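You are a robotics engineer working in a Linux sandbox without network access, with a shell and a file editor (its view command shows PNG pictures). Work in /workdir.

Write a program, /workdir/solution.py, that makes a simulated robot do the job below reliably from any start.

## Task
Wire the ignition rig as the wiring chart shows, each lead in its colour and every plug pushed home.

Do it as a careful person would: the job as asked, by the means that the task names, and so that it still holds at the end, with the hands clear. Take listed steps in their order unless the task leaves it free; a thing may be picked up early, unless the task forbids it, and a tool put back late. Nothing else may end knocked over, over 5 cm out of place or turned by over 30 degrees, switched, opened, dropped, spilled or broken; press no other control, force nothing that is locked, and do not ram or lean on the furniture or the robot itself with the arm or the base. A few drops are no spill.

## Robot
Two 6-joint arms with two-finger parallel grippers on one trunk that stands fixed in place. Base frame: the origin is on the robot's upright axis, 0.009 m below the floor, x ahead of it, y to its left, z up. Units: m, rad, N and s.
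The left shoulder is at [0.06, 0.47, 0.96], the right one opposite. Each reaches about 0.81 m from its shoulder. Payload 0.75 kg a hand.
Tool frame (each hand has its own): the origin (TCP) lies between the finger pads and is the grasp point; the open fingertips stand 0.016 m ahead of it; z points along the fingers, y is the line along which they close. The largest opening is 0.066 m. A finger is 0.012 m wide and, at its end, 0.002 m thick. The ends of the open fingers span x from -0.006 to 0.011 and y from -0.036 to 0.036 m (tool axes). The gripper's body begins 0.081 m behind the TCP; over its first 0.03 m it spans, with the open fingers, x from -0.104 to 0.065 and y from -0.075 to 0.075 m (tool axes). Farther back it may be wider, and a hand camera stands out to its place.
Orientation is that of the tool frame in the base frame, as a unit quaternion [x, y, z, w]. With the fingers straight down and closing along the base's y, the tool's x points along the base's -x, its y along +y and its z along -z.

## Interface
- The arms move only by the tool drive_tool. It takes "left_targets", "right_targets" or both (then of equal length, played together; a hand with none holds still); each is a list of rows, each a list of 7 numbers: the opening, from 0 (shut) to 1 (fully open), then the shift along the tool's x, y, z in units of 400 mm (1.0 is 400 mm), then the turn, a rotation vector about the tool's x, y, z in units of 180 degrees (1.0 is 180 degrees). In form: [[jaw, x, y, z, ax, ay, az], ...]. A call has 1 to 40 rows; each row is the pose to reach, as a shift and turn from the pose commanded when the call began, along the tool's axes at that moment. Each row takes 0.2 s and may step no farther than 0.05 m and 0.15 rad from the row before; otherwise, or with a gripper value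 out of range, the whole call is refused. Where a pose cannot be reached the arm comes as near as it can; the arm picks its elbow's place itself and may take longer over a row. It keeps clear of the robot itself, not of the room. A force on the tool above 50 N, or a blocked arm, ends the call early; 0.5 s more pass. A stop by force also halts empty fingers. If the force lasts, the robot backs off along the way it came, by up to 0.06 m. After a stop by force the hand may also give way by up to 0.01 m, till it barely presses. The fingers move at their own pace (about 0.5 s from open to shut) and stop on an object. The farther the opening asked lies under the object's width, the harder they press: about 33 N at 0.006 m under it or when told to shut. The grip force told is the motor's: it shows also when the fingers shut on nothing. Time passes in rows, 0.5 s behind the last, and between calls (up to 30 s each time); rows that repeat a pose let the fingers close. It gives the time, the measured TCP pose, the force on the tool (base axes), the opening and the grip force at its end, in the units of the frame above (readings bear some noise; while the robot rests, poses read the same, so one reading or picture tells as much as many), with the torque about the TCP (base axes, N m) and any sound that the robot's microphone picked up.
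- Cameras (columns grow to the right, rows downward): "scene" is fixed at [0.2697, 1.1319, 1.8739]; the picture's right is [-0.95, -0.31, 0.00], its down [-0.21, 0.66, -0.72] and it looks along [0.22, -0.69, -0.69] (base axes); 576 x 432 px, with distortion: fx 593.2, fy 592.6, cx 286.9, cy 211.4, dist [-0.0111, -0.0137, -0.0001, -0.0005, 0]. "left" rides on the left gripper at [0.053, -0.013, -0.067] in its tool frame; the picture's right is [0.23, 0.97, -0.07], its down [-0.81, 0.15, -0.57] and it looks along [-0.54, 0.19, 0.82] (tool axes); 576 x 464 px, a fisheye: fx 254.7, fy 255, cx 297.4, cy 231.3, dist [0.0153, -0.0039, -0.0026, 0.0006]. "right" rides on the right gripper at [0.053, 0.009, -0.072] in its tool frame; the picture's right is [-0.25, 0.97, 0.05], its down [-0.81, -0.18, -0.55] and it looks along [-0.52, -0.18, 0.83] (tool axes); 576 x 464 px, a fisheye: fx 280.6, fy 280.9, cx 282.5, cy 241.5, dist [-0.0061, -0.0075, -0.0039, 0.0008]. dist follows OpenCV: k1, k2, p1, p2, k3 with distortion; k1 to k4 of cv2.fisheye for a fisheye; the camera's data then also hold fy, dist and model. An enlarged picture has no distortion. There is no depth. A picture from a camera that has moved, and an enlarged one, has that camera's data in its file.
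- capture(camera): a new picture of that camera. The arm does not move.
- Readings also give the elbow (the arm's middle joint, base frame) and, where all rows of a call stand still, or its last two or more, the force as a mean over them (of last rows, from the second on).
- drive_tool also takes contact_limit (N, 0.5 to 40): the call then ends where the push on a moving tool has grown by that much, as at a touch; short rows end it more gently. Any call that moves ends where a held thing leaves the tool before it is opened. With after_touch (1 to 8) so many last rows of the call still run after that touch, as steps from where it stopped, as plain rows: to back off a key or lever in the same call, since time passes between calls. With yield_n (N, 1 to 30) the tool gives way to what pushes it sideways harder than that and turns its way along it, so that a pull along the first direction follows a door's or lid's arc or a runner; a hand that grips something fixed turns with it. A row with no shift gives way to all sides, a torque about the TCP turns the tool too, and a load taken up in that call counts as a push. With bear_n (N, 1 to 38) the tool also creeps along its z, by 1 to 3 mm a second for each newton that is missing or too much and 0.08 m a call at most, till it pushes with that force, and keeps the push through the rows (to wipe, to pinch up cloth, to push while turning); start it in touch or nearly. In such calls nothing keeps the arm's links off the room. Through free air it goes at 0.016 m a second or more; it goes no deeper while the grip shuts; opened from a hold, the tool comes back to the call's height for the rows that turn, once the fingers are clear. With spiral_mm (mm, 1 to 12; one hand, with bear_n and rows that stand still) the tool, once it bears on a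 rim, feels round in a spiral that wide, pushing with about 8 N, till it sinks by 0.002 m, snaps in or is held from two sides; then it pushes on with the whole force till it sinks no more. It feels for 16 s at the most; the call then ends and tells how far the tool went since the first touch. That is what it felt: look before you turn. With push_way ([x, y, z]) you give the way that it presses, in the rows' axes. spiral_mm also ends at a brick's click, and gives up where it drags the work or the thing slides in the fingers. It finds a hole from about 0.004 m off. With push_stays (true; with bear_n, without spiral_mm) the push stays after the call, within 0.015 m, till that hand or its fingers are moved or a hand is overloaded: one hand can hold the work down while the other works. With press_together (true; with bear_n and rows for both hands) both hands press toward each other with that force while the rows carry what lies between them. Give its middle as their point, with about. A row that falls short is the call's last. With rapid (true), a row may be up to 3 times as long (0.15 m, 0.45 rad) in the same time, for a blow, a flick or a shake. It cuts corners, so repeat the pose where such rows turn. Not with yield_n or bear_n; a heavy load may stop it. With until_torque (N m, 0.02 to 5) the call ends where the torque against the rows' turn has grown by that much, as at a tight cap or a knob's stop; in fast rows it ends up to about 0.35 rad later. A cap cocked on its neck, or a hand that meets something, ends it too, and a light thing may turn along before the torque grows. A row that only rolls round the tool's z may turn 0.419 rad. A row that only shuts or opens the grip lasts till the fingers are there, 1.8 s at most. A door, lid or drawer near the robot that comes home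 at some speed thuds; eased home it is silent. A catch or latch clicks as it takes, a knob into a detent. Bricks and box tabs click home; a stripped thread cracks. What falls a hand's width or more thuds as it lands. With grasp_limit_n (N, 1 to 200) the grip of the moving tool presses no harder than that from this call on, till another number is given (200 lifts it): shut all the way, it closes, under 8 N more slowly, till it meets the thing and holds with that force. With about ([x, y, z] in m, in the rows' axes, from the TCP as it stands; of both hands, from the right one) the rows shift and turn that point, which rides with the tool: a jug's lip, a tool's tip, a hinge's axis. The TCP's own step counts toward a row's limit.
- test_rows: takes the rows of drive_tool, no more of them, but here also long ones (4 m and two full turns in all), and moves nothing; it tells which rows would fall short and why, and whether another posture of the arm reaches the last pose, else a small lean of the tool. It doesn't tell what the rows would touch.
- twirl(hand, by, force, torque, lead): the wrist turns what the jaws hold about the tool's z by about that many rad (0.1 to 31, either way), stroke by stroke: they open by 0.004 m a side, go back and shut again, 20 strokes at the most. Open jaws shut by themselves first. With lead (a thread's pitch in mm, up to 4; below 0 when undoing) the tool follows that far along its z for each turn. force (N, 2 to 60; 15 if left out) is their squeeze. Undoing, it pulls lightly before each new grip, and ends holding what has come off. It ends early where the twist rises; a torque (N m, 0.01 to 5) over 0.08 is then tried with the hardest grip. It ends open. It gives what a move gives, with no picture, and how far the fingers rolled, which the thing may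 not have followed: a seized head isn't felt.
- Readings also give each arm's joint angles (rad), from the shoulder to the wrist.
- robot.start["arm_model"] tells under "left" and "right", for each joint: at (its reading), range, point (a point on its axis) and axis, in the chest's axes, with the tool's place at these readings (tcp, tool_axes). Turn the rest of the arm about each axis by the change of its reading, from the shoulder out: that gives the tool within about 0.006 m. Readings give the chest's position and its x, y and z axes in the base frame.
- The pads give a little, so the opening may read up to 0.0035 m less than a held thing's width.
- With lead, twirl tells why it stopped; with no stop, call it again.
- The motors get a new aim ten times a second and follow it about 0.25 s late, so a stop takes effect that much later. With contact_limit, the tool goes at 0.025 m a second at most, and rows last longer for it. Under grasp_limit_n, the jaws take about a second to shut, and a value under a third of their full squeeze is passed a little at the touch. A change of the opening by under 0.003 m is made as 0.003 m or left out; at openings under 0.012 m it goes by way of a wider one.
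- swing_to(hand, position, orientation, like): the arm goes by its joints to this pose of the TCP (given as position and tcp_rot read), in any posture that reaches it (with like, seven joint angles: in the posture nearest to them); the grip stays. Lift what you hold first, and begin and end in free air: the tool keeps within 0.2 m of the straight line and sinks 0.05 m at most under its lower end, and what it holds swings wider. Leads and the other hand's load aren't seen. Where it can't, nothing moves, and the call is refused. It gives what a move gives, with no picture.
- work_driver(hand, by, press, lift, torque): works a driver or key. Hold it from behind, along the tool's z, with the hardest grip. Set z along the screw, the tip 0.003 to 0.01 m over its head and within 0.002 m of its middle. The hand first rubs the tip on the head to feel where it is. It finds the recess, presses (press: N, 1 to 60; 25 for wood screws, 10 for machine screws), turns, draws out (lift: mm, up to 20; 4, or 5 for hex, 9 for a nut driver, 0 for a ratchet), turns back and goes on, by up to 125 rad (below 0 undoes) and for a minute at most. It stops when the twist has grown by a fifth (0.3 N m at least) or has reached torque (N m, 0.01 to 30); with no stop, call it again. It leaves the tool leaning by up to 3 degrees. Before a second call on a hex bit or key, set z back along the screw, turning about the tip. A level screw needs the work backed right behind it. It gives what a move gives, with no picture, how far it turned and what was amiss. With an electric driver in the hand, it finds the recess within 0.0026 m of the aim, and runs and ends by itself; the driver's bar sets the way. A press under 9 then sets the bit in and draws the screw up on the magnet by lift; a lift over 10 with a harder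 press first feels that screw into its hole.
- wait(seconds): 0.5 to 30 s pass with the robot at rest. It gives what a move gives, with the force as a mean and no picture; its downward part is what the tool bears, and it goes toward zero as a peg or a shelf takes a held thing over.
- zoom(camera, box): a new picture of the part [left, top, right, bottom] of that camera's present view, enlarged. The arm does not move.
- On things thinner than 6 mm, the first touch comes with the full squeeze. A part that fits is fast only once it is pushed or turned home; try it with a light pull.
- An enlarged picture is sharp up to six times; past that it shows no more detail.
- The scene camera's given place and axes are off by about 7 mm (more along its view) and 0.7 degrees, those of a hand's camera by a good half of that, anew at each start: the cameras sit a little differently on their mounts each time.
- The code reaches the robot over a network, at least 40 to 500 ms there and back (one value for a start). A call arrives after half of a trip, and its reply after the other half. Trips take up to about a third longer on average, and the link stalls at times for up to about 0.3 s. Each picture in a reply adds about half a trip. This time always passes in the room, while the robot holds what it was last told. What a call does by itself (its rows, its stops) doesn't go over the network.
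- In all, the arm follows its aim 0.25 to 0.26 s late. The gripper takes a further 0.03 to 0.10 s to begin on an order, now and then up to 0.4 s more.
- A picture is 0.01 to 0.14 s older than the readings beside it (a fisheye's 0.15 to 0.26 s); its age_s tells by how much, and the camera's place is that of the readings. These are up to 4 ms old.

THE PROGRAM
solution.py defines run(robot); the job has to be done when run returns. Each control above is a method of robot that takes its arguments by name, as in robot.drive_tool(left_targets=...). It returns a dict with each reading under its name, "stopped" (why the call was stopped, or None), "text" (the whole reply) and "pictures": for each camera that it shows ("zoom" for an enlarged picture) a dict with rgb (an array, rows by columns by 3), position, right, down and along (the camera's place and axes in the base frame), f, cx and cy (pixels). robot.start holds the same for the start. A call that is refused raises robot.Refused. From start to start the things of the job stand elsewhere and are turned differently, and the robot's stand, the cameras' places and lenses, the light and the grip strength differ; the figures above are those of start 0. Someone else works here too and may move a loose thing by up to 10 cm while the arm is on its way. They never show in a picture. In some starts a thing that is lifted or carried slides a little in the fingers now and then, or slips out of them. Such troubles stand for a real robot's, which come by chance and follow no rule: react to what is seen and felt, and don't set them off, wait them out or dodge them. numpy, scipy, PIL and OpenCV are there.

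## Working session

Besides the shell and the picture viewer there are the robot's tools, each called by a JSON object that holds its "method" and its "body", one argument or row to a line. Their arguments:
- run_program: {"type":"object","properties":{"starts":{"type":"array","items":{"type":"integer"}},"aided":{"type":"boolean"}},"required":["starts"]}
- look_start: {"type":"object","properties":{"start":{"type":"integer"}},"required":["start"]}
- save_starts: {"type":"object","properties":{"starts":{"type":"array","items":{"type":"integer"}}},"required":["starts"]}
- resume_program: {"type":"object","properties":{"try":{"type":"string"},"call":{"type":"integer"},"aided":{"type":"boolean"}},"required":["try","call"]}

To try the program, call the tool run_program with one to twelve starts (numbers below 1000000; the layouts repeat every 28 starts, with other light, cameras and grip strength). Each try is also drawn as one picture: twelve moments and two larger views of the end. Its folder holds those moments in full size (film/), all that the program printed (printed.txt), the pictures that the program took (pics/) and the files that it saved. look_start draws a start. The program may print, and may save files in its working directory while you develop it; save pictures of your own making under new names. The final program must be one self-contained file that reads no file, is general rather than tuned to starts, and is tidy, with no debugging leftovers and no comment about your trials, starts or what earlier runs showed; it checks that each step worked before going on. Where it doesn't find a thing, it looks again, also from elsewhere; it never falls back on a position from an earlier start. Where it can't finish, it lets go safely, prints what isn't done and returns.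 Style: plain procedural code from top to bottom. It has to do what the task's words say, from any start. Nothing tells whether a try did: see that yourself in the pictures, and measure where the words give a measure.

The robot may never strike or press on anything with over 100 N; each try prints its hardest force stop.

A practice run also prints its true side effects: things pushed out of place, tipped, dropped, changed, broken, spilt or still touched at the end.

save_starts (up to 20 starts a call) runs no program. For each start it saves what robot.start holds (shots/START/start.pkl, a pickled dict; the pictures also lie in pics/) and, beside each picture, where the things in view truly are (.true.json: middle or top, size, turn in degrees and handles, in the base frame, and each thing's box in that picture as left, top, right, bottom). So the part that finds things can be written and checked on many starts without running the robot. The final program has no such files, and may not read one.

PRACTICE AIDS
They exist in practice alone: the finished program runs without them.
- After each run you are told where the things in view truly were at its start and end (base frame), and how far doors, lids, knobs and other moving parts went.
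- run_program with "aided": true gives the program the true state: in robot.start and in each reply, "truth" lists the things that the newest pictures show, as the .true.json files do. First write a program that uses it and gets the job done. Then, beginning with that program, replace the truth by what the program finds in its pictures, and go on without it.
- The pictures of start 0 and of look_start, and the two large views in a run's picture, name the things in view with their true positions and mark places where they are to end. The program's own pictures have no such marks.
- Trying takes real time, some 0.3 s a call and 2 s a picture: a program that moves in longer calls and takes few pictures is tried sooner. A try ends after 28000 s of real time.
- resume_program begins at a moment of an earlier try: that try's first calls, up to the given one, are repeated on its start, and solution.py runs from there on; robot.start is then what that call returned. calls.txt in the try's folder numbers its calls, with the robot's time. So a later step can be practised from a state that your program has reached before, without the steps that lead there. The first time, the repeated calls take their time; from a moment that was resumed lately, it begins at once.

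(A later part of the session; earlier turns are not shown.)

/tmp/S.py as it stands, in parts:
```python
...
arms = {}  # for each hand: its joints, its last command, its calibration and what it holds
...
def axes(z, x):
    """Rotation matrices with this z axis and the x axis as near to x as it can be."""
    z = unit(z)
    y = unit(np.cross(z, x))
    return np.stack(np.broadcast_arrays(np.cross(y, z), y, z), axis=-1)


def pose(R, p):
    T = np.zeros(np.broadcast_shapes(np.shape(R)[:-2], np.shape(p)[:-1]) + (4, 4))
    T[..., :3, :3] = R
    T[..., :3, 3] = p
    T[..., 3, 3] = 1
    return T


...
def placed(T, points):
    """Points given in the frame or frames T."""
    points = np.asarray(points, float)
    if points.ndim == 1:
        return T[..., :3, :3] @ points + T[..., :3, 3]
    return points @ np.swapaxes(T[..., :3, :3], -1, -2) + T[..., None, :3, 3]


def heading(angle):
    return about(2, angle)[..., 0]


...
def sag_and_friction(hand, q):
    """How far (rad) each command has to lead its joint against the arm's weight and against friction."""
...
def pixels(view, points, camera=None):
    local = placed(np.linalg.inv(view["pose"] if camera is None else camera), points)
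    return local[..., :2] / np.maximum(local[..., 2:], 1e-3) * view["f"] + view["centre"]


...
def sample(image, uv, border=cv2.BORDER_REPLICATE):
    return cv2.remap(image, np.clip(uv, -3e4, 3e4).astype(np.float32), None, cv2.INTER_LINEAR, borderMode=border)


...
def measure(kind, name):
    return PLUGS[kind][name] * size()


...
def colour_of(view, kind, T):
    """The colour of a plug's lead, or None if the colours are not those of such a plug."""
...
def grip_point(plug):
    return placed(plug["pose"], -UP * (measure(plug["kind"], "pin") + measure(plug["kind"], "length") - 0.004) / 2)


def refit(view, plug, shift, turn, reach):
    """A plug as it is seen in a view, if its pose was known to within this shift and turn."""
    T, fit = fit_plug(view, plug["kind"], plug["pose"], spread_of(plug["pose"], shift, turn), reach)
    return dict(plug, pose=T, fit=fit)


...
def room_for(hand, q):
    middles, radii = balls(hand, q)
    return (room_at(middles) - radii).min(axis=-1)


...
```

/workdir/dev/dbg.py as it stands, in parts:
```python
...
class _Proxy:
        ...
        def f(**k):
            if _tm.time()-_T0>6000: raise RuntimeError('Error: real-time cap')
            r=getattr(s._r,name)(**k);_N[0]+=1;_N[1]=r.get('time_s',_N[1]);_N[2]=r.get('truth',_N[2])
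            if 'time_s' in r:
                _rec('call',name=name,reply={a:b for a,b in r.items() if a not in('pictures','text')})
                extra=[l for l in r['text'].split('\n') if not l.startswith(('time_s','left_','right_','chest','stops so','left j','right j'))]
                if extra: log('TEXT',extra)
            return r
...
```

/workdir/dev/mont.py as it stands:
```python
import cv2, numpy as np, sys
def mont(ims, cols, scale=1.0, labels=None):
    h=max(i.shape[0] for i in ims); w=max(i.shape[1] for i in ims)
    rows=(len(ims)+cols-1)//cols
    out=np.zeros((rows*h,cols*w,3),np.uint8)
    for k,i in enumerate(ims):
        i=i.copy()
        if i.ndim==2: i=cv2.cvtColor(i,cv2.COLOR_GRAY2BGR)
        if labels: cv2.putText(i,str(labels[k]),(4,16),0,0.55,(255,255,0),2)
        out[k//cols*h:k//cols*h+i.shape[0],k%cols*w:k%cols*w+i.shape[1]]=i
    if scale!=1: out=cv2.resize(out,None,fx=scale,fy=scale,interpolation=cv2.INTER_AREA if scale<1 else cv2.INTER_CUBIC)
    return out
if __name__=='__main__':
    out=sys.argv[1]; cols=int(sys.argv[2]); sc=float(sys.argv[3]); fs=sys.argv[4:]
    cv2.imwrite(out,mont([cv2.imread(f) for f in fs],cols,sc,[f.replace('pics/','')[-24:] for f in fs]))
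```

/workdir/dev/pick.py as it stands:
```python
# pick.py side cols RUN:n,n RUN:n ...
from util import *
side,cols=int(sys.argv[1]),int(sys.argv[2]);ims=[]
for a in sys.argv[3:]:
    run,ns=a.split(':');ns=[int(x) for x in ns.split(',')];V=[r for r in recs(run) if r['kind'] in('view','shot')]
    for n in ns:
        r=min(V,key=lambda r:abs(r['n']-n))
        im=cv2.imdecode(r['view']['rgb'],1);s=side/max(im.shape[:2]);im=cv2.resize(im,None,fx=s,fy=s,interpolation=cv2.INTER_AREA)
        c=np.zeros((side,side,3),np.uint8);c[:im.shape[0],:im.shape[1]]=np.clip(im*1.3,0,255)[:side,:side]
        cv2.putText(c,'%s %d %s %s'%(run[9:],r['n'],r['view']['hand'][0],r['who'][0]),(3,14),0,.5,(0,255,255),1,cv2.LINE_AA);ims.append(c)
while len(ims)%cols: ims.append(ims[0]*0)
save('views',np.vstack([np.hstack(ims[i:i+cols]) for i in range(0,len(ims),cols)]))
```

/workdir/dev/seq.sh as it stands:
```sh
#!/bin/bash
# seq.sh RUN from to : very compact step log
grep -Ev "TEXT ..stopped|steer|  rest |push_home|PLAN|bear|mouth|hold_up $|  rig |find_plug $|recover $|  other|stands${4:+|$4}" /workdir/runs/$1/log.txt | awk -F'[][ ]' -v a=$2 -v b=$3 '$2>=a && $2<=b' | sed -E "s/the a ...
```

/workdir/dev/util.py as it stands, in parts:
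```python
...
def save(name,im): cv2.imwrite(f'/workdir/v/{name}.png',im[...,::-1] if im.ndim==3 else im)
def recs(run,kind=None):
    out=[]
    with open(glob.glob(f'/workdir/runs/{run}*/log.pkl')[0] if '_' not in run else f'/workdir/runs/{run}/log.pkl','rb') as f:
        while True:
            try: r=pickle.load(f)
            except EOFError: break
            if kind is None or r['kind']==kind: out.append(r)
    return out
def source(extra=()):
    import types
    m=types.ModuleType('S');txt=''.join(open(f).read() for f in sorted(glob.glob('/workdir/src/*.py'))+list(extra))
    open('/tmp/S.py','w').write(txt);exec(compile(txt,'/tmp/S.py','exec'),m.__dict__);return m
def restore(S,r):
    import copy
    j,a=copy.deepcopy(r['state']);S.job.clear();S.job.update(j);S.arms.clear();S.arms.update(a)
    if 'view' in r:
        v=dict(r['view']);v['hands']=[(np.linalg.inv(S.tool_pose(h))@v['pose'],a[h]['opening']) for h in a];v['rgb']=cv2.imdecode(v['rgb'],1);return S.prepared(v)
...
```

View /workdir/v/views.png

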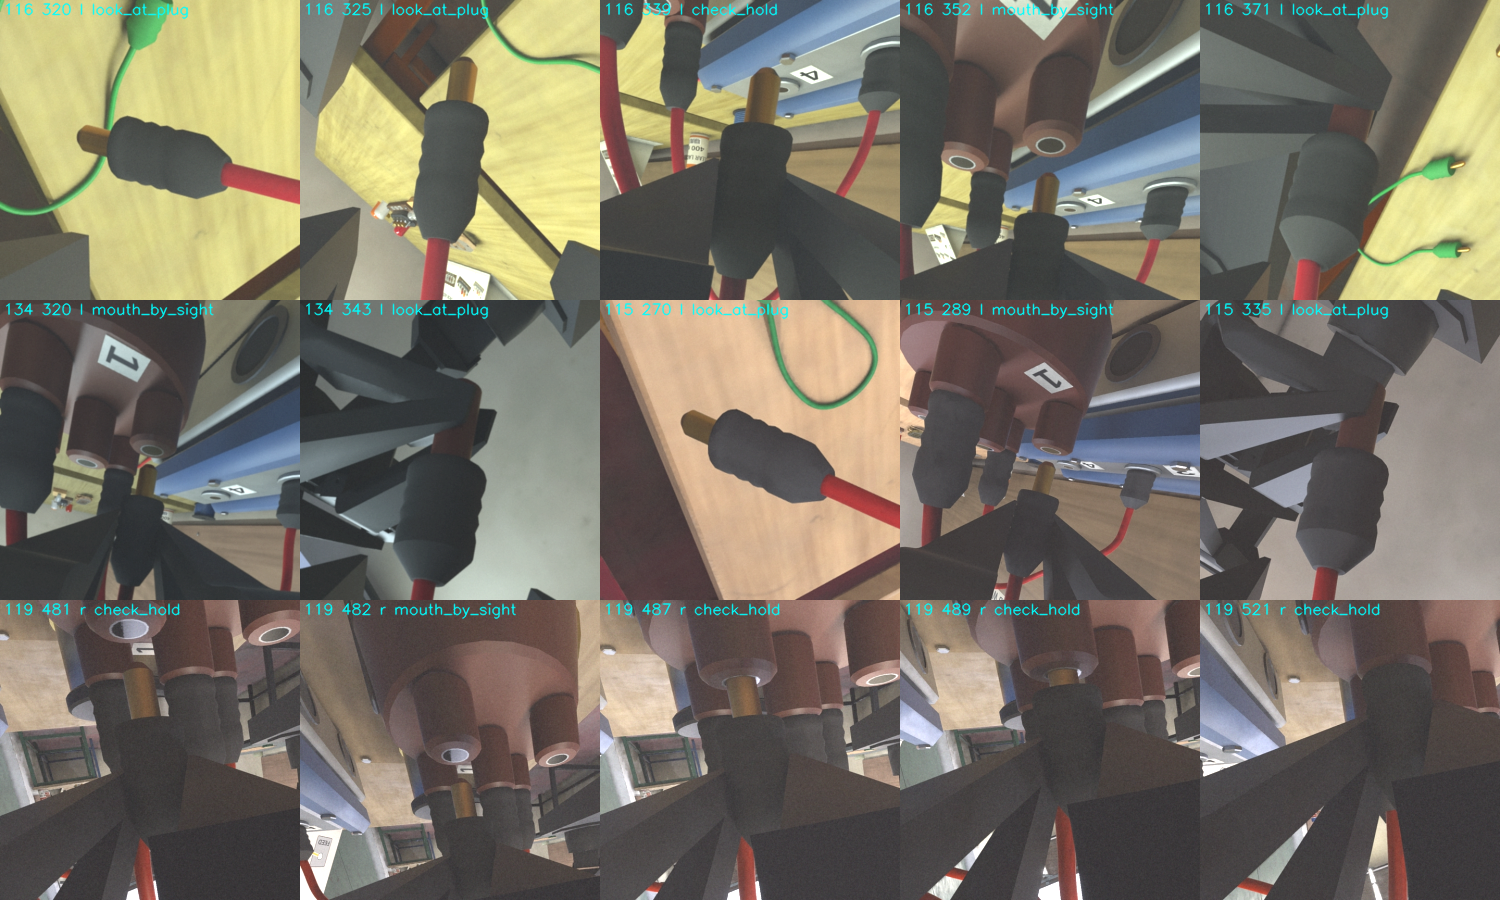

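```bash
cd /workdir/dev && python3 - <<'E'
from util import *
a=cv2.imread('/workdir/runs/024_start116/film/07_958s.png')
save('a',np.clip(cv2.resize(a[:,120:520],None,fx=2,fy=2,interpolation=cv2.INTER_CUBIC)[...,::-1]*1.3,0,255).astype(np.uint8))
E
sed -n 1,273p ../src/50_plugs.py | sed -n 1,135p
```

```text
# ---------------------------------------------------------------- seeing plugs
# A plug's frame has its origin at the tip of the pin and its z axis pointing out of the pin.

PLUGS = {kind: dict(zip(("pin", "pin radius", "length", "radius", "end radius"), np.array(measures) / 1000))
         for kind, measures in {"long": (27.65, 5.87, 60.45, 11.65, 4.75), "short": (14.25, 3.77, 49.3, 9.0, 4.8),
                                "bullet": (12.2, 2.5, 41.1, 8.15, 3.25)}.items()}
PADS = np.array([0.0025, 0, 0.004])  # the middle of the pads in the tool frame
# Each colour's hue and how far that may be off, in degrees, and its least saturation.
TINTS = {"red": (1, 16, 0.36), "blue": (220, 18, 0.3), "yellow": (50, 16, 0.52), "green": (125, 35, 0.27)}
COLOURS = {"long": ["red"], "short": ["red", "blue"], "bullet": ["yellow", "green"]}


def measure(kind, name):
    return PLUGS[kind][name] * size()


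def profile(kind):
    """The corners of a plug's outline: how far each lies behind the tip, and its radius."""
    pin, pin_radius, end, radius, end_radius = PLUGS[kind].values()
    grooves = [(pin + 0.0042 + 0.00255 * k, radius - 0.00062 * (k % 2)) for k in range(7)]
    return size() * np.array([(0, 0), (1e-6, pin_radius / 2), (0.00205, pin_radius), (pin, pin_radius),
                              (pin + 1e-6, radius - 0.0007), (pin + 0.001, radius), *grooves, (end - 0.0081, radius),
                              (end, end_radius), (end + 1e-6, end_radius - 0.0013), (end + 1e-5, end_radius - 0.0013)])


def silhouette(kind, eye, step):
    """Points and tangents of a plug's outline as seen from eye, all in the plug's frame."""
    back, radius = profile(kind).T
    away, toward = np.hypot(eye[0], eye[1]), np.arctan2(eye[1], eye[0])
    flare = np.diff(radius) / np.diff(back)
    limb = (radius[:-1] - flare * (back[:-1] + eye[2])) / away  # a face is seen where cos(angle) > limb
    at = np.arange(step / 2, back[-1], step)
    face = np.searchsorted(back, at) - 1
    at, face = (np.tile(v[np.abs(limb[face]) < 1], 2) for v in (at, face))
    out = heading(toward + np.arccos(limb[face]) * np.repeat([1, -1], len(at) // 2))
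    points = [out * np.interp(at, back, radius)[:, None] - UP * at[:, None]]
    tangents = [out * flare[face, None] - UP]
    for k in range(1, len(back) - 1):
        angle = np.linspace(-np.pi, np.pi, int(2 * np.pi * radius[k] / step) + 4, endpoint=False)
        seen_before, seen_after = np.cos(angle) > limb[k - 1], np.cos(angle) > limb[k]
        rim = (seen_before != seen_after) & (flare[k] < flare[k - 1])
        if max(abs(flare[k - 1]), abs(flare[k])) < 100:
            rim &= np.abs(np.cos(angle)) < 0.6
        out = heading(toward + angle[rim | (seen_before & seen_after & (flare[k] - flare[k - 1] > 100))])
        points.append(out * radius[k] - UP * back[k])
        tangents.append(np.cross(UP, out))
    points, tangents = np.vstack(points), np.vstack(tangents)
    ray = points[:, None] + unit(eye - points)[:, None] * np.arange(0.001, 0.03, 0.001)[:, None]
    room = length(ray[..., :2]) - np.interp(-ray[..., 2], back, radius, left=0)
    seen = room.min(axis=1) > -0.00005
    return points[seen], tangents[seen]


def behind_fingers(view, points):
    """Which points the fingers of either hand hide in a view."""
    hidden = np.zeros(len(points), bool)
    for camera, opening in view["hands"]:
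        rays = placed(camera @ np.linalg.inv(view["pose"]), points) - camera[:3, 3]
        for pad in (opening / 2 + 0.0005, -opening / 2 - 0.0005):
            share = (pad - camera[1, 3]) / (rays[:, 1] + 1e-12)
            x, _, z = (camera[:3, 3] + rays * share[:, None]).T
            hidden |= (share > 0) & (share < 1) & (np.abs(z + 0.03) < 0.047) & (np.abs(x - 0.002) < 0.016 - 0.37 * z)
    return hidden


def sunk(points):
    """Which points lie within a socket."""
    offsets = points[:, None] - on_rig(np.array(list(SOCKETS.values())))
    return np.any((length(offsets[..., :2]) < 0.0075) & (offsets[..., 2] < 0.001), axis=1)


def plug_outline(view, kind, T, step):
    points, tangents = silhouette(kind, placed(np.linalg.inv(T), view["pose"][:3, 3]), step)
    uv, normals = outline(view, placed(T, points), tangents @ T[:3, :3].T)
    keep = inside(view, uv) & ~behind_fingers(view, placed(T, points)) & ~sunk(placed(T, points))
    return points[keep], uv[keep], normals[keep]


def fit_plug(view, kind, T, spread, reach=0.003, expected=None):
    """Lay a plug's outline on the edges in a view; gives its pose and the share of the outline that fits."""
    expected = T if expected is None else expected
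    prior = np.linalg.inv(spread)
    for round_, narrowing in enumerate((1, 1, 0.8, 0.6, 0.45, 0.3, 0.2, 0.1, 0, 0)):
        per_metre = view["f"] / length(T[:3, 3] - view["pose"][:3, 3])
        points, uv, normals = plug_outline(view, kind, T, np.clip(2 / per_metre, 0.0006, 0.0012))
        if len(uv) < 30:
            return T, 0.0
        if round_ == 0:
            span = max(int(reach * per_metre), 2)
            scores = cv2.GaussianBlur(outline_scores(view, uv, normals, [span] * 2), (0, 0), min(reach, 0.005) * per_metre / 8)
            offset, weight = normals @ (np.array(cv2.minMaxLoc(scores)[3]) - span), 1 / span
        else:
            span = max(min(reach, 0.003) * narrowing * per_metre, 2)
            offset, strength = edges_near(view, uv, normals, span)
            weight = np.minimum(strength / 8, 1) / (1 + (offset / (0.5 * span)) ** 2) ** 2 / (0.5 * span) ** 2
        _, J = slopes(lambda d: np.sum(pixels(view, placed(nudged(T, d), points)) * normals, axis=1), np.zeros(6), 1e-6)
        T = nudged(T, np.linalg.solve(prior + (J.T * weight) @ J, prior @ gap(T, expected) + (J.T * weight) @ offset))
    return T, np.mean((np.abs(offset) < 0.6 + 0.0001 * per_metre) * np.clip(strength / 4 - 0.5, 0, 1))


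def spread_of(T, shift, turn):
    """The covariance of a pose, in its own axes, from spreads along and about the base's axes."""
    R = np.kron(np.eye(2), T[:3, :3])
    return R.T @ np.diag(np.concatenate([np.broadcast_to(shift, 3), np.broadcast_to(turn, 3)]) ** 2) @ R


def has_tint(rgb, name):
    """Which pixels have the colour of this name."""
    hue, saturation, value = cv2.split(cv2.cvtColor(rgb / 255, cv2.COLOR_RGB2HSV))
    if name == "black":
        return (saturation < 0.3) & (value < 0.55)
    middle, off, least = TINTS[name]
    return (np.abs((hue - middle + 180) % 360 - 180) < off) & (saturation > least)


def colour_of(view, kind, T):
    """The colour of a plug's lead, or None if the colours are not those of such a plug."""
    end = measure(kind, "length")
    behind = np.linspace([measure(kind, "pin") + 0.005, end + 0.004], [end - 0.008, end + 0.011], 7)
    rgb = np.median(sample(view["smooth"], pixels(view, placed(T, -UP * behind[..., None]))), axis=0, keepdims=True)
    return next((colour for colour in COLOURS[kind]
                 if has_tint(rgb, colour if kind == "bullet" else "black")[0, 0] and has_tint(rgb, colour)[0, 1]), None)


def turned_view(view, R, f):
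    """The same picture as a camera with the axes R and the focal length f would have taken it."""
    rays = np.array([[*((np.array(corner) * view["rgb"].shape[1::-1] - view["centre"]) / view["f"]), 1]
                     for corner in ((0, 0), (0, 1), (1, 0), (1, 1))]) @ view["pose"][:3, :3].T @ R
    corners = np.clip(rays[:, :2] / np.maximum(rays[:, 2:], 0.01), -1.3, 1.3) * f
    columns, rows = np.maximum(np.ptp(corners, axis=0).astype(int), 100)
    grid = np.dstack([*np.meshgrid(np.arange(columns), np.arange(rows)), np.full((rows, columns), f)])
    uv = pixels(view, (grid + [*corners.min(axis=0), 0]) @ R.T + view["pose"][:3, 3])
    rgb = sample(cv2.GaussianBlur(view["rgb"], (0, 0), 0.45 * view["f"] / f), uv)
    turned = prepared(dict(rgb=rgb, f=f, centre=-corners.min(axis=0), pose=pose(R, view["pose"][:3, 3])))
    turned["field"] *= inside(view, uv)[..., None]
```

View /workdir/v/a.png

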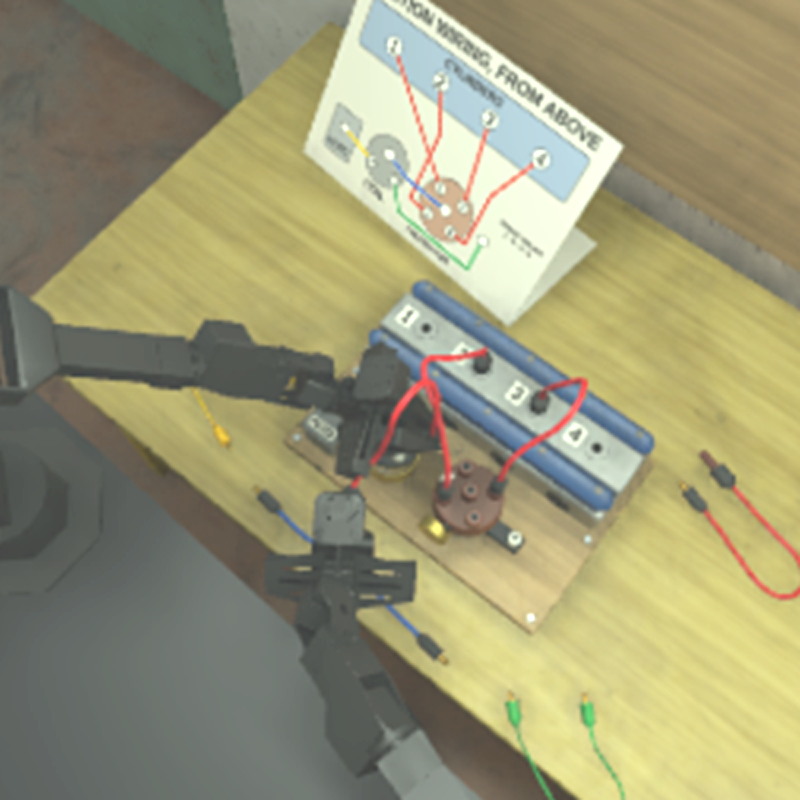

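```bash
cd /workdir && f(){ awk -F'[][ ]' -v a=$2 -v b=$3 '$2>=a && $2<=b' runs/024_start$1/log.txt | cut -c1-125 | sed -E 's/ [0-9]+s r[0-9]+//; s/ +/ /g; s/proud.shallow/ps/' | grep -Ev "steer (5|3.5|2.5)"; echo; }; f 114 606 645; f 122 1008 1036; f 122 492 517; f 121 660 682; f 134 495 517
```

```text
[607] MARK plug_in right cylinder 4
[608] steer 8.0 -> -5.9 9.9 8.7 F -11.6 -2.0 2.2
[609] hold right 0.79 35.1 0.8 33.9 phi 48.7 long open 21.5 bite 13.6 ps 16.6 1.0
[610] mouth -0.6 0.5 0.2 5 True
[614] steer 2.0 -> -3.8 8.0 2.9 F -15.6 0.0 2.0
[615] steer 1.5 -> -3.4 7.4 1.4 F -3.1 2.6 2.3
[616] steer 1.2 -> -4.3 6.3 1.5 F -2.0 3.9 0.9
[617] steer 1.0 -> -3.9 5.7 -0.1 F -7.3 1.6 2.2
[618] steer -3.0 -> -2.9 5.8 -1.0 F -11.0 0.1 4.2
[619] bear 1.5 -> -2.2 6.3 -1.1 F -6.2 0.8 6.3 tilt 0.3 0.3
[620] steer 8.0 -> -3.6 6.0 7.9 F -4.0 1.4 -1.1
[621] hold right 0.74 35.2 0.8 33.5 phi 48.5 long open 21.9 bite 14.2 ps 16.4 0.4
[622] mouth -0.5 0.6 -0.2 5 True
[626] steer 2.0 -> -2.2 5.4 3.3 F 9.7 5.5 0.1
[627] steer 1.5 -> -1.7 5.0 3.0 F -6.9 1.6 2.7
[628] steer 1.2 -> -5.0 5.7 0.1 F -14.9 -0.4 1.6
[629] steer 1.0 -> -2.2 4.4 1.3 F -5.5 0.7 -0.1
[630] steer -3.0 -> -1.3 5.8 -0.5 F -4.6 2.0 4.9
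[631] bear 1.5 -> -1.2 6.2 -0.7 F -1.1 2.5 7.4 tilt 0.1 0.5
[632] steer 8.0 -> -4.4 4.3 7.5 F -3.1 1.6 0.8
[633] hold right 0.75 35.2 0.8 33.5 phi 48.6 long open 21.9 bite 14.2 ps 16.4 0.4
[634] mouth -1.1 0.6 -0.1 5 True
[638] steer 2.0 -> -3.7 5.3 2.6 F -11.8 -0.4 2.1
[639] steer 1.5 -> -2.6 4.9 2.3 F -5.3 1.6 3.4
[640] steer 1.2 -> -2.1 5.0 1.7 F -3.6 1.6 3.5
[641] steer 1.0 -> -3.5 5.1 -0.6 F -0.3 3.1 4.1
[642] steer -3.0 -> -3.0 4.9 -0.6 F -14.1 -1.0 3.9
[643] bear 1.5 -> -2.8 5.7 -0.5 F -6.0 -0.5 7.9 tilt 0.3 0.3
[644] steer 8.0 -> -2.5 5.4 9.0 F 0.2 2.9 0.0
[645] hold right 0.72 35.3 0.8 33.4 phi 48.6 long open 21.9 bite 14.2 ps 16.4 0.4

[1011] MARK plug_in left feed
[1012] steer 8.0 -> 2.5 -2.2 5.0 F -1.5 1.2 2.5
[1013] hold left 0.83 30.6 -0.2 15.9 phi 65.8 bullet open 14.4 bite 15.1 ps 17.8 -0.7
[1014] mouth -0.5 -0.4 0.2 2 True
[1018] steer 2.0 -> 5.7 -2.5 5.4 F 7.0 -3.8 -3.7
[1019] steer 1.5 -> 6.9 -1.6 5.5 F -1.0 0.8 2.8
[1020] steer 1.2 -> 2.8 -1.3 1.7 F 3.9 -0.9 -0.5
[1021] steer 1.0 -> 2.7 -1.8 2.9 F 2.4 -1.2 -2.8
[1022] steer -3.0 -> 3.6 -2.3 -0.6 F -5.9 3.8 9.4
[1023] bear 1.5 -> 3.9 -2.5 -0.6 F -9.6 6.6 8.7 tilt 0.1 -0.4
[1024] steer 8.0 -> 3.7 -1.8 5.7 F 8.2 -2.9 -5.7
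[1025] hold left 0.83 30.6 -0.2 15.8 phi 65.9 bullet open 14.4 bite 15.1 ps 17.7 -0.7
[1026] mouth -0.7 -1.0 0.4 2 True
[1030] steer 2.0 -> 5.8 -2.7 7.0 F 4.2 -1.8 -2.7
[1031] steer 1.5 -> 5.7 -2.5 6.9 F -1.9 0.0 2.6
[1032] steer 1.2 -> 4.7 -2.0 -0.8 F -0.3 0.1 2.5
[1033] steer 1.0 -> 4.1 -1.5 1.6 F 8.6 -4.2 -5.8
[1034] steer -3.0 -> 3.6 -1.7 -0.5 F -1.3 2.9 8.0
[1035] bear 1.5 -> 4.0 -1.9 -0.6 F -6.1 4.7 6.7 tilt 0.2 -0.5
[1036] steer 8.0 -> 3.7 -0.8 6.7 F 8.4 -3.3 -5.9

[492] MARK plug_in left coil tower
[493] steer 8.0 -> 1.4 -3.0 8.6 F -6.0 5.9 1.7
[494] hold left 0.68 35.4 0.1 11.1 phi 66.2 short open 14.4 bite 21.1 ps 18.0 -6.7
[495] mouth -1.2 -1.0 0.5 9 True
[499] steer 2.0 -> 2.7 -3.3 6.0 F 6.1 -5.6 0.3
[500] steer 1.5 -> 4.7 -2.9 3.8 F 8.1 -5.3 -0.3
[501] steer 1.2 -> 3.2 -3.3 3.6 F 6.3 -4.3 0.0
[502] steer 1.0 -> 2.1 -2.0 1.9 F 3.5 -2.5 0.5
[503] steer -3.0 -> 6.2 0.3 2.0 F -1.1 1.7 -0.1
[504] bear 1.5 -> 6.6 -0.2 -0.1 F -6.5 6.0 4.8 tilt 0.2 -0.3
[505] steer 8.0 -> 4.0 -0.6 4.7 F 7.0 -5.0 0.6
[506] hold left 0.66 35.1 0.5 12.8 phi 68.0 short open 15.1 bite 18.3 ps 18.6 -4.0
[507] mouth -0.6 -0.9 0.5 8 True
[511] steer 2.0 -> 2.3 -2.5 5.4 F 4.8 -2.8 0.4
[512] steer 1.5 -> 3.8 -2.2 4.7 F 7.8 -4.4 0.4
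[513] steer 1.2 -> 3.3 -2.9 6.4 F 5.9 -5.3 -0.3
[514] steer 1.0 -> 2.8 -1.2 2.9 F 8.1 -5.2 -0.4
[515] steer -3.0 -> 2.5 -1.5 -1.0 F -6.5 7.6 9.6
[516] bear 1.5 -> 2.4 -1.8 -1.2 F -7.9 8.7 7.6 tilt -0.3 -0.5
[517] steer 8.0 -> 1.8 0.1 4.6 F 3.9 -1.5 0.7

[663] rest [ 0.325 -0.0724 0.8639] [-0. -0.07 -1. ]
[669] rest [ 0.3248 -0.0725 0.8639] [-0. -0.07 -1. ]
[672] hold left 0.97 29.5 0.6 17.0 phi 64.9 bullet open 12.6 bite 14.1 ps 18.8 0.3
[672] MARK bring_both left coil minus
[673] MARK plug_in left coil minus
[674] steer 8.0 -> -0.0 0.2 7.6 F -5.2 8.0 2.6
[675] hold left 0.98 29.5 0.6 17.0 phi 64.9 bullet open 12.6 bite 14.2 ps 18.8 0.3
[676] mouth -2.0 0.6 0.8 2 True
[680] steer -3.0 -> -0.1 -1.6 -0.9 F 0.2 -0.8 5.4
[681] bear 1.5 -> 0.2 -0.5 -2.6 F -0.4 2.4 6.0 tilt 0.3 -0.1
[681] MARK push_home left coil minus
[682] bear 7 -> -0.1 0.4 -6.4 F 0.8 -1.9 9.0 tilt -0.0 0.0

[498] other ['0.77'] -1.2 1.6 -0.9 -3.7 -6.4 0.0
[502] other ['0.66'] -1.2 1.0 -1.8 2.6 1.7 -0.0
[503] hold left 12.6 0.0 5.5 phi 102.6 long open 9.9 bite 9.9 ps -19.5 3.7
[505] hold left 12.6 0.0 5.5 phi 102.6 long open 9.9 bite 9.9 ps -19.5 3.7
[505] MARK take_hanging right
[507] MARK hold_up left
[511] hold left 12.6 0.0 5.5 phi 102.6 long open 9.9 bite 9.9 ps -19.5 3.7
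[515] rest [ 0.2594 -0.0674 0.8976] [-0.06 -0.58 -0.81]
[515] hangs off red -9.3 -70.6 -23.9 tail (array([0.2782, 0.0519, 1.2187]), array([-0.1277, -0.3665, -0.9216]))
```

```bash
cd /workdir/dev && cat > t28.py <<'E'
from util import *
S=source();run,a,b,h=sys.argv[1],int(sys.argv[2]),int(sys.argv[3]),sys.argv[4]
q0=None;f=lambda v:' '.join('%5.1f'%x for x in v[:4]*1000)
for r in recs(run):
    if r['kind']=='mark' and r['n']<=a: restore(S,r)
    if r['kind']=='send' and a-1<=r['n']<=b and h in r['arms']:
        A=r['arms'][h];sag,fr=S.sag_and_friction(h,A['q'])
        if q0 is None: print('q',A['q'],'sag',f(sag),'fr',f(fr))
        else: print(r['n'],'dq',f(A['q']-q0),'| c-q-sag',f(A['command']-A['q']-sag),'| trim',f(A['trim'][0]),'|',f(A['trim'][1]))
        q0=A['q']
E
python3 t28.py 024_start122 1013 1033 left; python3 t28.py 024_start114 620 632 right
```

```text
q [ 0.4285  0.6599  1.6558  1.3564  1.138  -2.1586] sag   0.0 -20.5  -8.5   6.3 fr   4.0  11.7   6.5   3.5
1015 dq  -3.0  -0.7  -1.9   5.3 | c-q-sag   1.5 -27.0  40.8  16.2 | trim   6.4  -7.0   7.0   3.8 |   2.2   1.6   5.1   3.4
1016 dq  -0.4   0.6   1.7   8.6 | c-q-sag  12.0 -25.4  40.0  11.2 | trim   6.5  -7.0   7.0   5.1 |   1.8   2.8   6.1   4.4
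1017 dq   3.2  -0.5   0.5 -10.0 | c-q-sag  11.3 -23.4  40.3  14.2 | trim   6.7  -7.0   7.0   4.6 |   2.0   3.5   7.0   3.9
1018 dq   0.0  -0.1   1.4   7.2 | c-q-sag   0.0 -22.4  38.9  15.7 | trim   6.2  -7.0   7.0   5.9 |   1.7   3.7   7.0   3.9
1019 dq  -3.9   1.7   0.3   5.0 | c-q-sag   2.2  -4.6  38.5  12.0 | trim   5.6  -6.8   7.0   6.4 |   1.8   3.6   7.0   4.3
1020 dq   3.6   5.0   1.1 -11.8 | c-q-sag  10.2 -10.2  37.4   8.4 | trim   6.1  -6.8   7.0   5.7 |   1.3   3.5   7.0   3.7
1021 dq   0.1  -1.0   0.6   4.7 | c-q-sag   2.3 -25.5  36.7  18.3 | trim   5.6  -7.0   7.0   7.0 |   1.0   3.3   7.0   2.4
1022 dq  -2.5  13.9  -3.3  13.3 | c-q-sag   1.4   0.4  39.6   9.7 | trim   5.1  -7.0   7.0   7.0 |   1.1   3.9   7.0   3.4
1023 dq   0.9   0.7  -4.7  -6.5 | c-q-sag   6.0  -2.1  30.8   7.2 | trim   5.3  -7.0   7.0   5.7 |   0.8   2.6   7.0   2.5
1024 dq   1.9 -19.7   0.6 -17.6 | c-q-sag   6.4 -35.3  44.5   9.6 | trim   5.3  -7.0   7.0   5.7 |   0.8   2.6   7.0   2.5
1027 dq  -0.1   0.2   0.4   5.4 | c-q-sag   4.9 -29.9  44.6  21.5 | trim   4.8  -7.0   7.0   7.0 |   0.6   3.7   7.0   1.2
1028 dq  -0.4   0.2   3.5  10.0 | c-q-sag   3.8 -27.8  41.0  14.0 | trim   4.6  -7.0   7.0   7.0 |   0.6   4.8   7.0   2.4
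1029 dq  -0.0  -0.4  -0.9   1.8 | c-q-sag   4.6 -25.9  41.9  13.3 | trim   4.5  -7.0   7.0   7.0 |   0.6   5.5   7.0   2.6
1030 dq   0.1  -0.2   0.6   0.7 | c-q-sag   5.4 -24.7  41.2  12.9 | trim   4.4  -7.0   7.0   6.9 |   0.5   5.8   7.0   2.6
1031 dq  -0.1   0.2  -1.5  -3.9 | c-q-sag   6.0  -9.4  42.8  17.0 | trim   4.3  -6.9   7.0   6.7 |   0.5   5.7   7.0   2.5
1032 dq   0.4  15.3   2.1   5.4 | c-q-sag   6.8  -3.4  40.5  13.2 | trim   4.2  -6.6   7.0   7.0 |   0.5   5.5   7.0   3.3
1033 dq  -0.4  -8.3   6.1   0.2 | c-q-sag   5.8 -28.1  34.4   8.8 | trim   4.0  -7.0   7.0   6.6 |   0.5   4.1   7.0   3.1
q [ 0.2648  0.6025  1.4643  0.9841  0.8481 -1.6688] sag   0.0 -21.7 -10.6   5.7 fr   4.0  12.4   8.1   3.5
620 dq   0.2 -12.6 -15.2 -28.6 | c-q-sag -29.3 -16.3  -4.4   1.2 | trim  -7.0  -0.0  -0.8  -1.1 |   7.0   2.1  -0.9  -2.0
623 dq  -0.2   5.3   0.2  -0.7 | c-q-sag -27.3  14.7   7.2   4.0 | trim  -7.0  -0.5   0.2  -0.1 |   7.0   2.4  -1.6  -2.7
624 dq  -0.1   3.4  -0.3   0.0 | c-q-sag -27.2  13.7  10.3   8.1 | trim  -7.0  -0.4   0.5   0.7 |   7.0   2.4  -1.3  -2.0
625 dq   0.0   3.4   0.9   5.4 | c-q-sag -27.2  11.5  11.5   7.0 | trim  -7.0  -0.6   1.2   2.2 |   7.0   2.2  -0.7  -0.7
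626 dq   0.1  -3.8   4.9   9.1 | c-q-sag -27.4 -13.2   8.3  -0.4 | trim  -7.0  -1.2   1.9   2.6 |   7.0   1.6  -0.1  -0.3
627 dq  -0.1  -0.1   0.9  -0.3 | c-q-sag -27.3  15.8  -4.5  -6.1 | trim  -7.0  -0.7   1.4   1.0 |   7.0   1.1  -0.4  -1.5
628 dq   0.0   5.4  -0.5  -1.7 | c-q-sag -27.3  12.2  -8.5  -6.4 | trim  -7.0   0.1   0.8  -0.3 |   7.0   1.7  -0.2  -0.4
629 dq  -0.1   0.5  -8.7 -12.3 | c-q-sag -27.2 -16.2  -0.2   4.9 | trim  -7.0  -0.4   0.5  -1.0 |   7.0   1.2   0.1   0.2
630 dq  -0.0   2.9   7.8  21.9 | c-q-sag -27.2  14.5  12.1  -2.6 | trim  -7.0  -1.0   2.0   0.5 |   7.0   1.6  -1.1  -1.0
631 dq   0.1   0.3   1.3   4.3 | c-q-sag -16.3  15.6  14.4 -11.6 | trim  -7.0  -0.6   2.7  -0.9 |   7.0   1.8  -0.5  -2.1
632 dq  -2.4 -18.7   0.6 -19.4 | c-q-sag -24.9 -12.6 -13.7 -11.0 | trim  -7.0  -0.6   2.7  -0.9 |   7.0   1.8  -0.5  -2.1
```

```bash
cd /workdir && grep -h "out of reach" runs/024_*/log.txt | cut -c1-330 | head -3; dev/seq.sh 024_start119 362 440 | cut -c1-150; dev/seq.sh 024_start120 145 160; dev/seq.sh 024_start120 288 365;  cd dev; python3 pick.py 300 5 024_start119:372,379,396,411,425 024_start120:152,158,293,300,361
```

```text
[297 620s r940] TEXT ["left hand out of reach, approached as far as the arm can: row 7 (row 7: the arm would meet the robot's body; short by 0.005 m and 0.0 rad)"]
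[364] hold L 0.93 phi 66.4 short open 14.0 bite 15.3 ps 17.0 -0.9
[365] TEXT [heard: snap]
[369] wire red
[374] seen [(red, long, 0.96), (red, short, 0.94), (red, short, 0.91)]
[374] pick_up R
[379] TROUBLE a plug is no longer where it was seen [pick_up]
[391] seen [(red, long, 0.99), (red, short, 0.97), (red, short, 0.89)]
[391] pick_up R
[396] TROUBLE a plug is no longer where it was seen [pick_up]
[408] seen [(red, long, 0.99), (red, long, 0.94), (red, short, 0.88)]
[408] pick_up R
[411] TROUBLE a plug is no longer where it was seen [pick_up]
[423] seen [(red, long, 0.99), (red, short, 0.96), (red, long, 0.9), (red, short, 0.83)]
[423] pick_up R
[433] hold R 0.71 phi 97.7 long open 17.5 bite 8.8 ps 13.8 4.2
[434] hold_up R
[437] hold R 0.78 phi 97.4 long open 17.5 bite 9.2 ps 14.0 3.8
[437] hand_over L
[145] hold L 0.88 phi 48.8 long open 21.5 bite 13.9 ps 16.5 0.7
[146] TEXT [heard: snap]
[150] wire red
[155] seen [(red, long, 0.75)]
[155] pick_up L
[158] TROUBLE a plug is no longer where it was seen [pick_up]
[291] wire blue
[296] seen [(blue, short, 0.98), (yellow, bullet, 0.88), (yellow, bullet, 0.82)]
[296] pick_up L
[300] TROUBLE a plug is no longer where it was seen [pick_up]
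[312] seen [(blue, short, 0.98), (yellow, bullet, 0.89), (yellow, bullet, 0.86)]
[312] pick_up L
[322] hold L 0.82 phi 64.8 short open 14.2 bite 7.3 ps 19.1 7.2
[324] TROUBLE STOP 5 (L hand): the held thing L the tool; the commanded pose is now the measured one [pick_up, move_to, 
[336] seen [(blue, short, 0.99), (blue, short, 0.96), (yellow, bullet, 0.88), (yellow, bullet, 0.88), (green, bullet, 0.
[336] pick_up R
[350] hold R 0.81 phi 65.7 short open 14.9 bite 6.6 ps 16.7 7.9
[351] hold_up R
[354] hold R 0.84 phi 65.9 short open 14.9 bite 0.3 ps 16.5 14.1
[354] hand_over L
[357] hold R 0.83 phi 66.0 short open 14.9 bite -0.3 ps 16.5 14.7
[361] TROUBLE the L hand does not see the plug that it is to take [hand_over, take]
```

View /workdir/v/views.png

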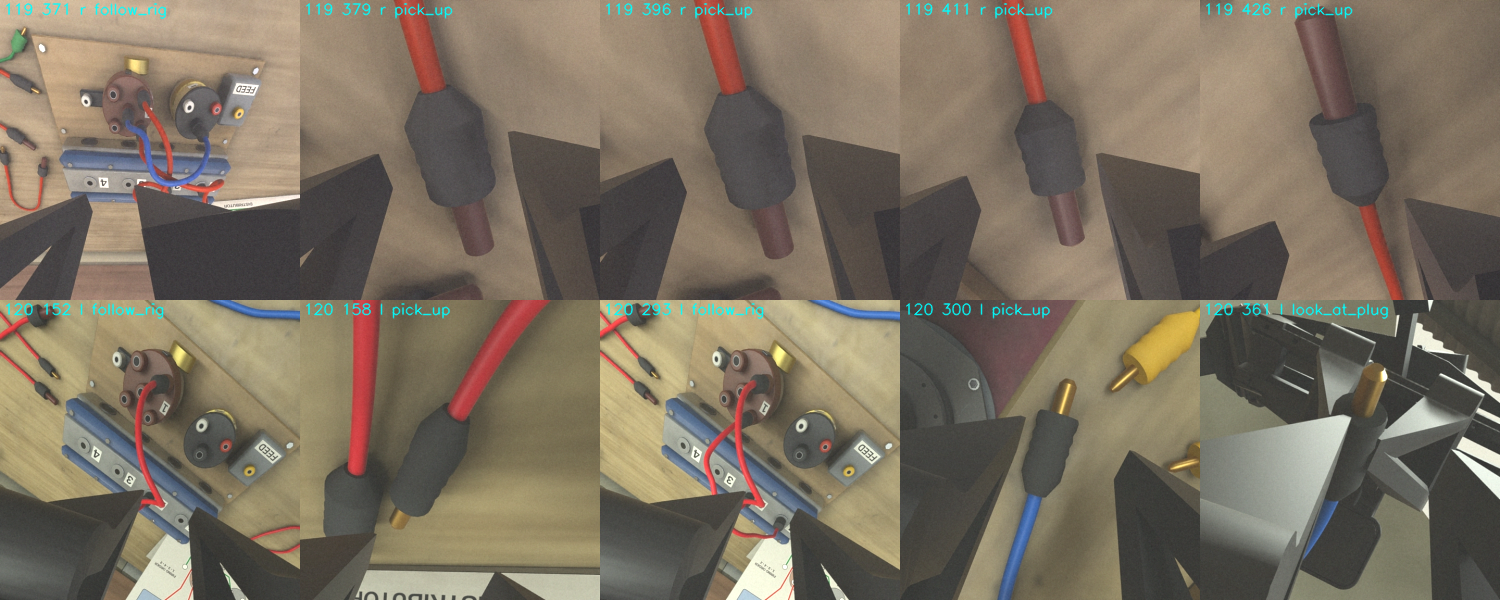

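```bash
cd /workdir/dev && sed -n 136,273p ../src/50_plugs.py
```

```text
    return turned


def likely_plugs(flat, kind, colours, guesses, count):
    """Slide each guessed pose across a view; gives the plugs that meet the right colours and the most edges."""
    reach = np.array(flat["rgb"].shape[1::-1]) // 2
    lead, body = (np.pad(sum(has_tint(flat["smooth"], name) for name in names), reach[::-1, None]).astype(np.float32)
                  for names in (colours, colours if kind == "bullet" else ["black"]))
    lead, body = cv2.dilate(lead, np.ones((3, 3))), cv2.blur(body, (5, 5)) ** 0.5
    behind = np.array([measure(kind, "pin") + 0.007, measure(kind, "length") - 0.012, measure(kind, "length") + 0.008])
    found = []
    for T in guesses:
        points, tangents = silhouette(kind, placed(np.linalg.inv(T), flat["pose"][:3, 3]), 0.002)
        uv, normals = outline(flat, placed(T, points), tangents @ T[:3, :3].T)
        middle = np.rint(uv.mean(axis=0))
        probes = np.rint(pixels(flat, placed(T, -UP * behind[:, None])) - middle + reach).astype(int)
        if not inside(flat, np.vstack([uv - middle + reach, probes])).all():
            continue
        scores = outline_scores(flat, uv - middle + reach, normals, reach)
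        for mask, (u, v) in zip((body, body, lead), probes):
            scores *= mask[v:v + scores.shape[0], u:u + scores.shape[1]]
        depth = placed(np.linalg.inv(flat["pose"]), placed(T, points.mean(axis=0)))[2]
        for peak in peaks(scores, 0.12, 5, 9):
            found.append((scores[peak[1], peak[0]] * length(uv - middle).mean() ** 0.35, peak,
                          shifted(T, flat["pose"][:3, :2] @ (peak - middle) * depth / flat["f"])))
    chosen = []
    for _, peak, T in sorted(found, key=lambda item: -item[0]):
        if len(chosen) < count and sum(length(peak - other) < 10 for other, _ in chosen) < 3 and not seems_seated(flat, T):
            chosen.append((peak, T))
    return [dict(kind=kind, pose=T) for _, T in chosen]


def grip_point(plug):
    return placed(plug["pose"], -UP * (measure(plug["kind"], "pin") + measure(plug["kind"], "length") - 0.004) / 2)


def refit(view, plug, shift, turn, reach):
    """A plug as it is seen in a view, if its pose was known to within this shift and turn."""
    T, fit = fit_plug(view, plug["kind"], plug["pose"], spread_of(plug["pose"], shift, turn), reach)
    return dict(plug, pose=T, fit=fit)


def refit_freely(view, plug):
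    """A plug that does not fit well may do so when it leans or is farther off."""
    T, fit = fit_free(view, plug["kind"], plug["pose"], 0.015) if plug["fit"] < 0.8 else (None, 0)
    return dict(plug, pose=T, fit=fit) if fit > plug["fit"] + 0.08 else plug


def confirmed(view, candidates, colours):
    """Those of some roughly fitted plugs that are really there, the clearest first."""
    def in_line(a, b):
        return length(np.cross(grip_point(a) - eye, unit(grip_point(b) - eye))) < 0.013

    eye, plugs = view["pose"][:3, 3], []
    for plug in sorted(candidates, key=lambda plug: -plug["fit"]):
        if plug["fit"] > 0.35 and not any(in_line(plug, other) and other["fit"] > 0.8 for other in plugs):
            plug = refit_freely(view, plug)
            plug["colour"] = colour_of(view, plug["kind"], plug["pose"])
            if plug["colour"] in colours and plug["fit"] > max([0.6] + [other["fit"] for other in plugs if in_line(plug, other)]):
                plugs = [other for other in plugs if not in_line(plug, other)] + [plug]
    return sorted(plugs, key=lambda plug: -plug["fit"])


def plugs_on_bench(view, near):
    """The plugs that lie on the bench in a view from above."""
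    eye = view["pose"][:3, 3]
    flat = turned_view(view, axes(-UP, view["pose"][:3, 0]), (eye[2] - bench()) / 0.0015)
    candidates = []
    for kind in PLUGS:
        below = np.array([near[0], near[1], bench() + measure(kind, "radius") - 0.001])
        guesses = [pose(axes(way, UP), below + way * 0.025) for way in heading(np.radians(np.arange(0, 360, 9)))]
        candidates += likely_plugs(flat, kind, COLOURS[kind], guesses, 14)
    return confirmed(view, [refit(view, plug, (0.01, 0.01, 0.005), (0.08, 0.08, 0.2), 0.004) for plug in candidates], LEADS)


def plugs_near(view, kind, colour, near):
    """The plugs of one kind and colour that hang, lean or lie in any way near a place."""
    eye = view["pose"][:3, 3]
    R = axes(near - eye, view["pose"][:3, 0])
    flat = turned_view(view, R, min(length(near - eye) / 0.0014, view["f"]))
    ways = [R @ unit(heading(turn) + UP * away) for turn in np.radians(np.arange(0, 360, 10)) for away in (-0.8, -0.2, 0.5, 1.1)]
    guesses = [pose(axes(way, R[:, 2]), eye + (near - eye) * 1.13 ** k + way * 0.025)
               for way in ways if way[2] < 0.3 for k in range(-4, 4)]
    return confirmed(view, [refit(view, plug, 0.03, 0.3, 0.003) for plug in likely_plugs(flat, kind, [colour], guesses, 16)], [colour])


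def seat_of(socket):
    """The pose of a plug that is home in a socket."""
    return pose(axes(-UP, [1, 0, 0]), on_rig(SOCKETS[socket]) - UP * measure(plug_for(socket), "pin"))


def seems_seated(view, T):
    """Whether what looks like a plug at T may be one that stands in a socket."""
    eye = view["pose"][:3, 3]
    sight = unit(placed(T, -UP * 0.03) - eye)
    return any(length(np.cross(on_rig(SOCKETS[name]) + UP * 0.015 - eye, sight)) < 0.016 for name in job["plugged"])


def pivoted(T, point, axis, angles):
    R = rotation(np.outer(angles, axis))
    return pose(R, point - R @ point) @ T


def best_fit(views, kind, starts, spread, reach):
    """Fit a plug from one start after another, the expected pose first, until it fits well."""
    best = starts[0], 0.0
    for start in starts:
        for view in views:
            T, fit = fit_plug(view, kind, start, spread, reach, starts[0])
            if fit > 0.4:
                T, fit = fit_plug(view, kind, T, spread, 0.001, starts[0])
            miss = gap(starts[0], T)
            fit -= 0.003 * miss @ np.linalg.solve(spread, miss)
            if fit > best[1]:
                best = T, fit
        if best[1] > 0.78:
            break
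    return best


def fit_free(view, kind, T, reach):
    """Fit a plug that nothing holds, from several leans and distances, which one view tells least well."""
    middle = placed(T, -UP * 0.025)
    sight = unit(middle - view["pose"][:3, 3])
    starts = [shifted(leaning, sight * farther) for farther in (0, -0.6 * reach, 0.6 * reach)
              for leaning in pivoted(T, middle, unit(np.cross(T[:3, 2], sight)), (0, -0.12, 0.12))]
    return best_fit([view], kind, starts, spread_of(T, reach, 0.2), reach)


def fit_held(view, hand, T, play, pivot):
    """Fit the plug in a hand, which may have squeezed it narrower and let it slide and pivot between the pads."""
    tool = tool_pose(hand)
    squeezed = dict(view, pose=tool @ np.diag([1, 1 / 0.94, 1, 1]) @ np.linalg.inv(tool) @ view["pose"])
    starts = pivoted(T, placed(tool, PADS), tool[:3, 1], pivot * np.array([0, -0.6, 0.6, -1.2, 1.2, -2, 2]))
    spread = spread_of(np.linalg.inv(tool) @ T, play, (0.03, pivot, 0.03))
    return best_fit([squeezed, view], arms[hand]["holds"]["kind"], starts, spread, 1.5 * np.max(play))
```

```bash
cd /workdir/dev && cat > t29.py <<'E'
# pick views: why they fail
from util import *
S=source()
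for run,n,kind in (('024_start119',379,'long'),('024_start119',411,'long'),('024_start120',300,'short'),('024_start120',158,'short'),('024_start127',207,'long'),('024_start122',384,'short')):
    r=[r for r in recs(run,'view') if r['n']==n][0];v=restore(S,r);h=v['hand']
    best=None
    for kind in ('long','short'):
      for t in np.radians(np.arange(0,360,15)):
        way=S.heading(t);T=S.pose(S.axes(way,S.UP),r['target']+way*(S.measure(kind,'pin')+S.measure(kind,'length')-.004)/2)
        p=S.refit(v,dict(kind=kind,pose=T),(0.01,0.01,0.003),0.2,0.008)
        if best is None or p['fit']>best['fit']: best=p
    kind=best['kind'];T=best['pose'];end=S.measure(kind,'length')
    behind=np.linspace([S.measure(kind,"pin")+0.005,end+0.004],[end-0.008,end+0.011],7)
    rgb=np.median(S.sample(v["smooth"],S.pixels(v,S.placed(T,-S.UP*behind[...,None]))),axis=0,keepdims=True)
    print(run,n,kind,round(best['fit'],2),S.colour_of(v,kind,T),cv2.cvtColor(rgb/255,cv2.COLOR_RGB2HSV).round(2).tolist(),S.grip_point(best),r['target'],S.room_for(h,S.arms[h]['q']))
E
python3 t29.py | sed -E 's/([0-9]\.[0-9]{3})[0-9]+/\1/g'
```

```text
024_start119 379 long 0.5 None [[[338.980, 0.019, 0.25], [31.090, 0.25, 0.439]]] [ 0.454 -0.359  0.748] [ 0.458 -0.363  0.751] 0.022
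024_start119 411 long 0.94 None [[[348.690, 0.050, 0.239], [30.040, 0.25, 0.370]]] [ 0.548 -0.355  0.745] [ 0.542  -0.358  0.749] 0.037
024_start120 300 short 0.43 None [[[81.809, 0.079, 0.25], [45.049, 0.270, 0.469]]] [0.287 0.119 0.740] [0.285 0.105 0.740] 0.041
024_start120 158 short 0.36 red [[[77.190, 0.070, 0.239], [359.859, 0.550, 0.550]]] [0.658 0.249 0.732] [0.660 0.254 0.727] 0.047
024_start127 207 long 0.61 red [[[118.959, 0.059, 0.319], [7.300, 0.639, 0.569]]] [0.447 0.313 0.754] [0.446 0.315 0.752] 0.047
024_start122 384 short 0.49 blue [[[43.740, 0.129, 0.310], [216.020, 0.430, 0.400]]] [ 0.257 -0.070  0.749] [ 0.257 -0.069  0.751] 0.019
```

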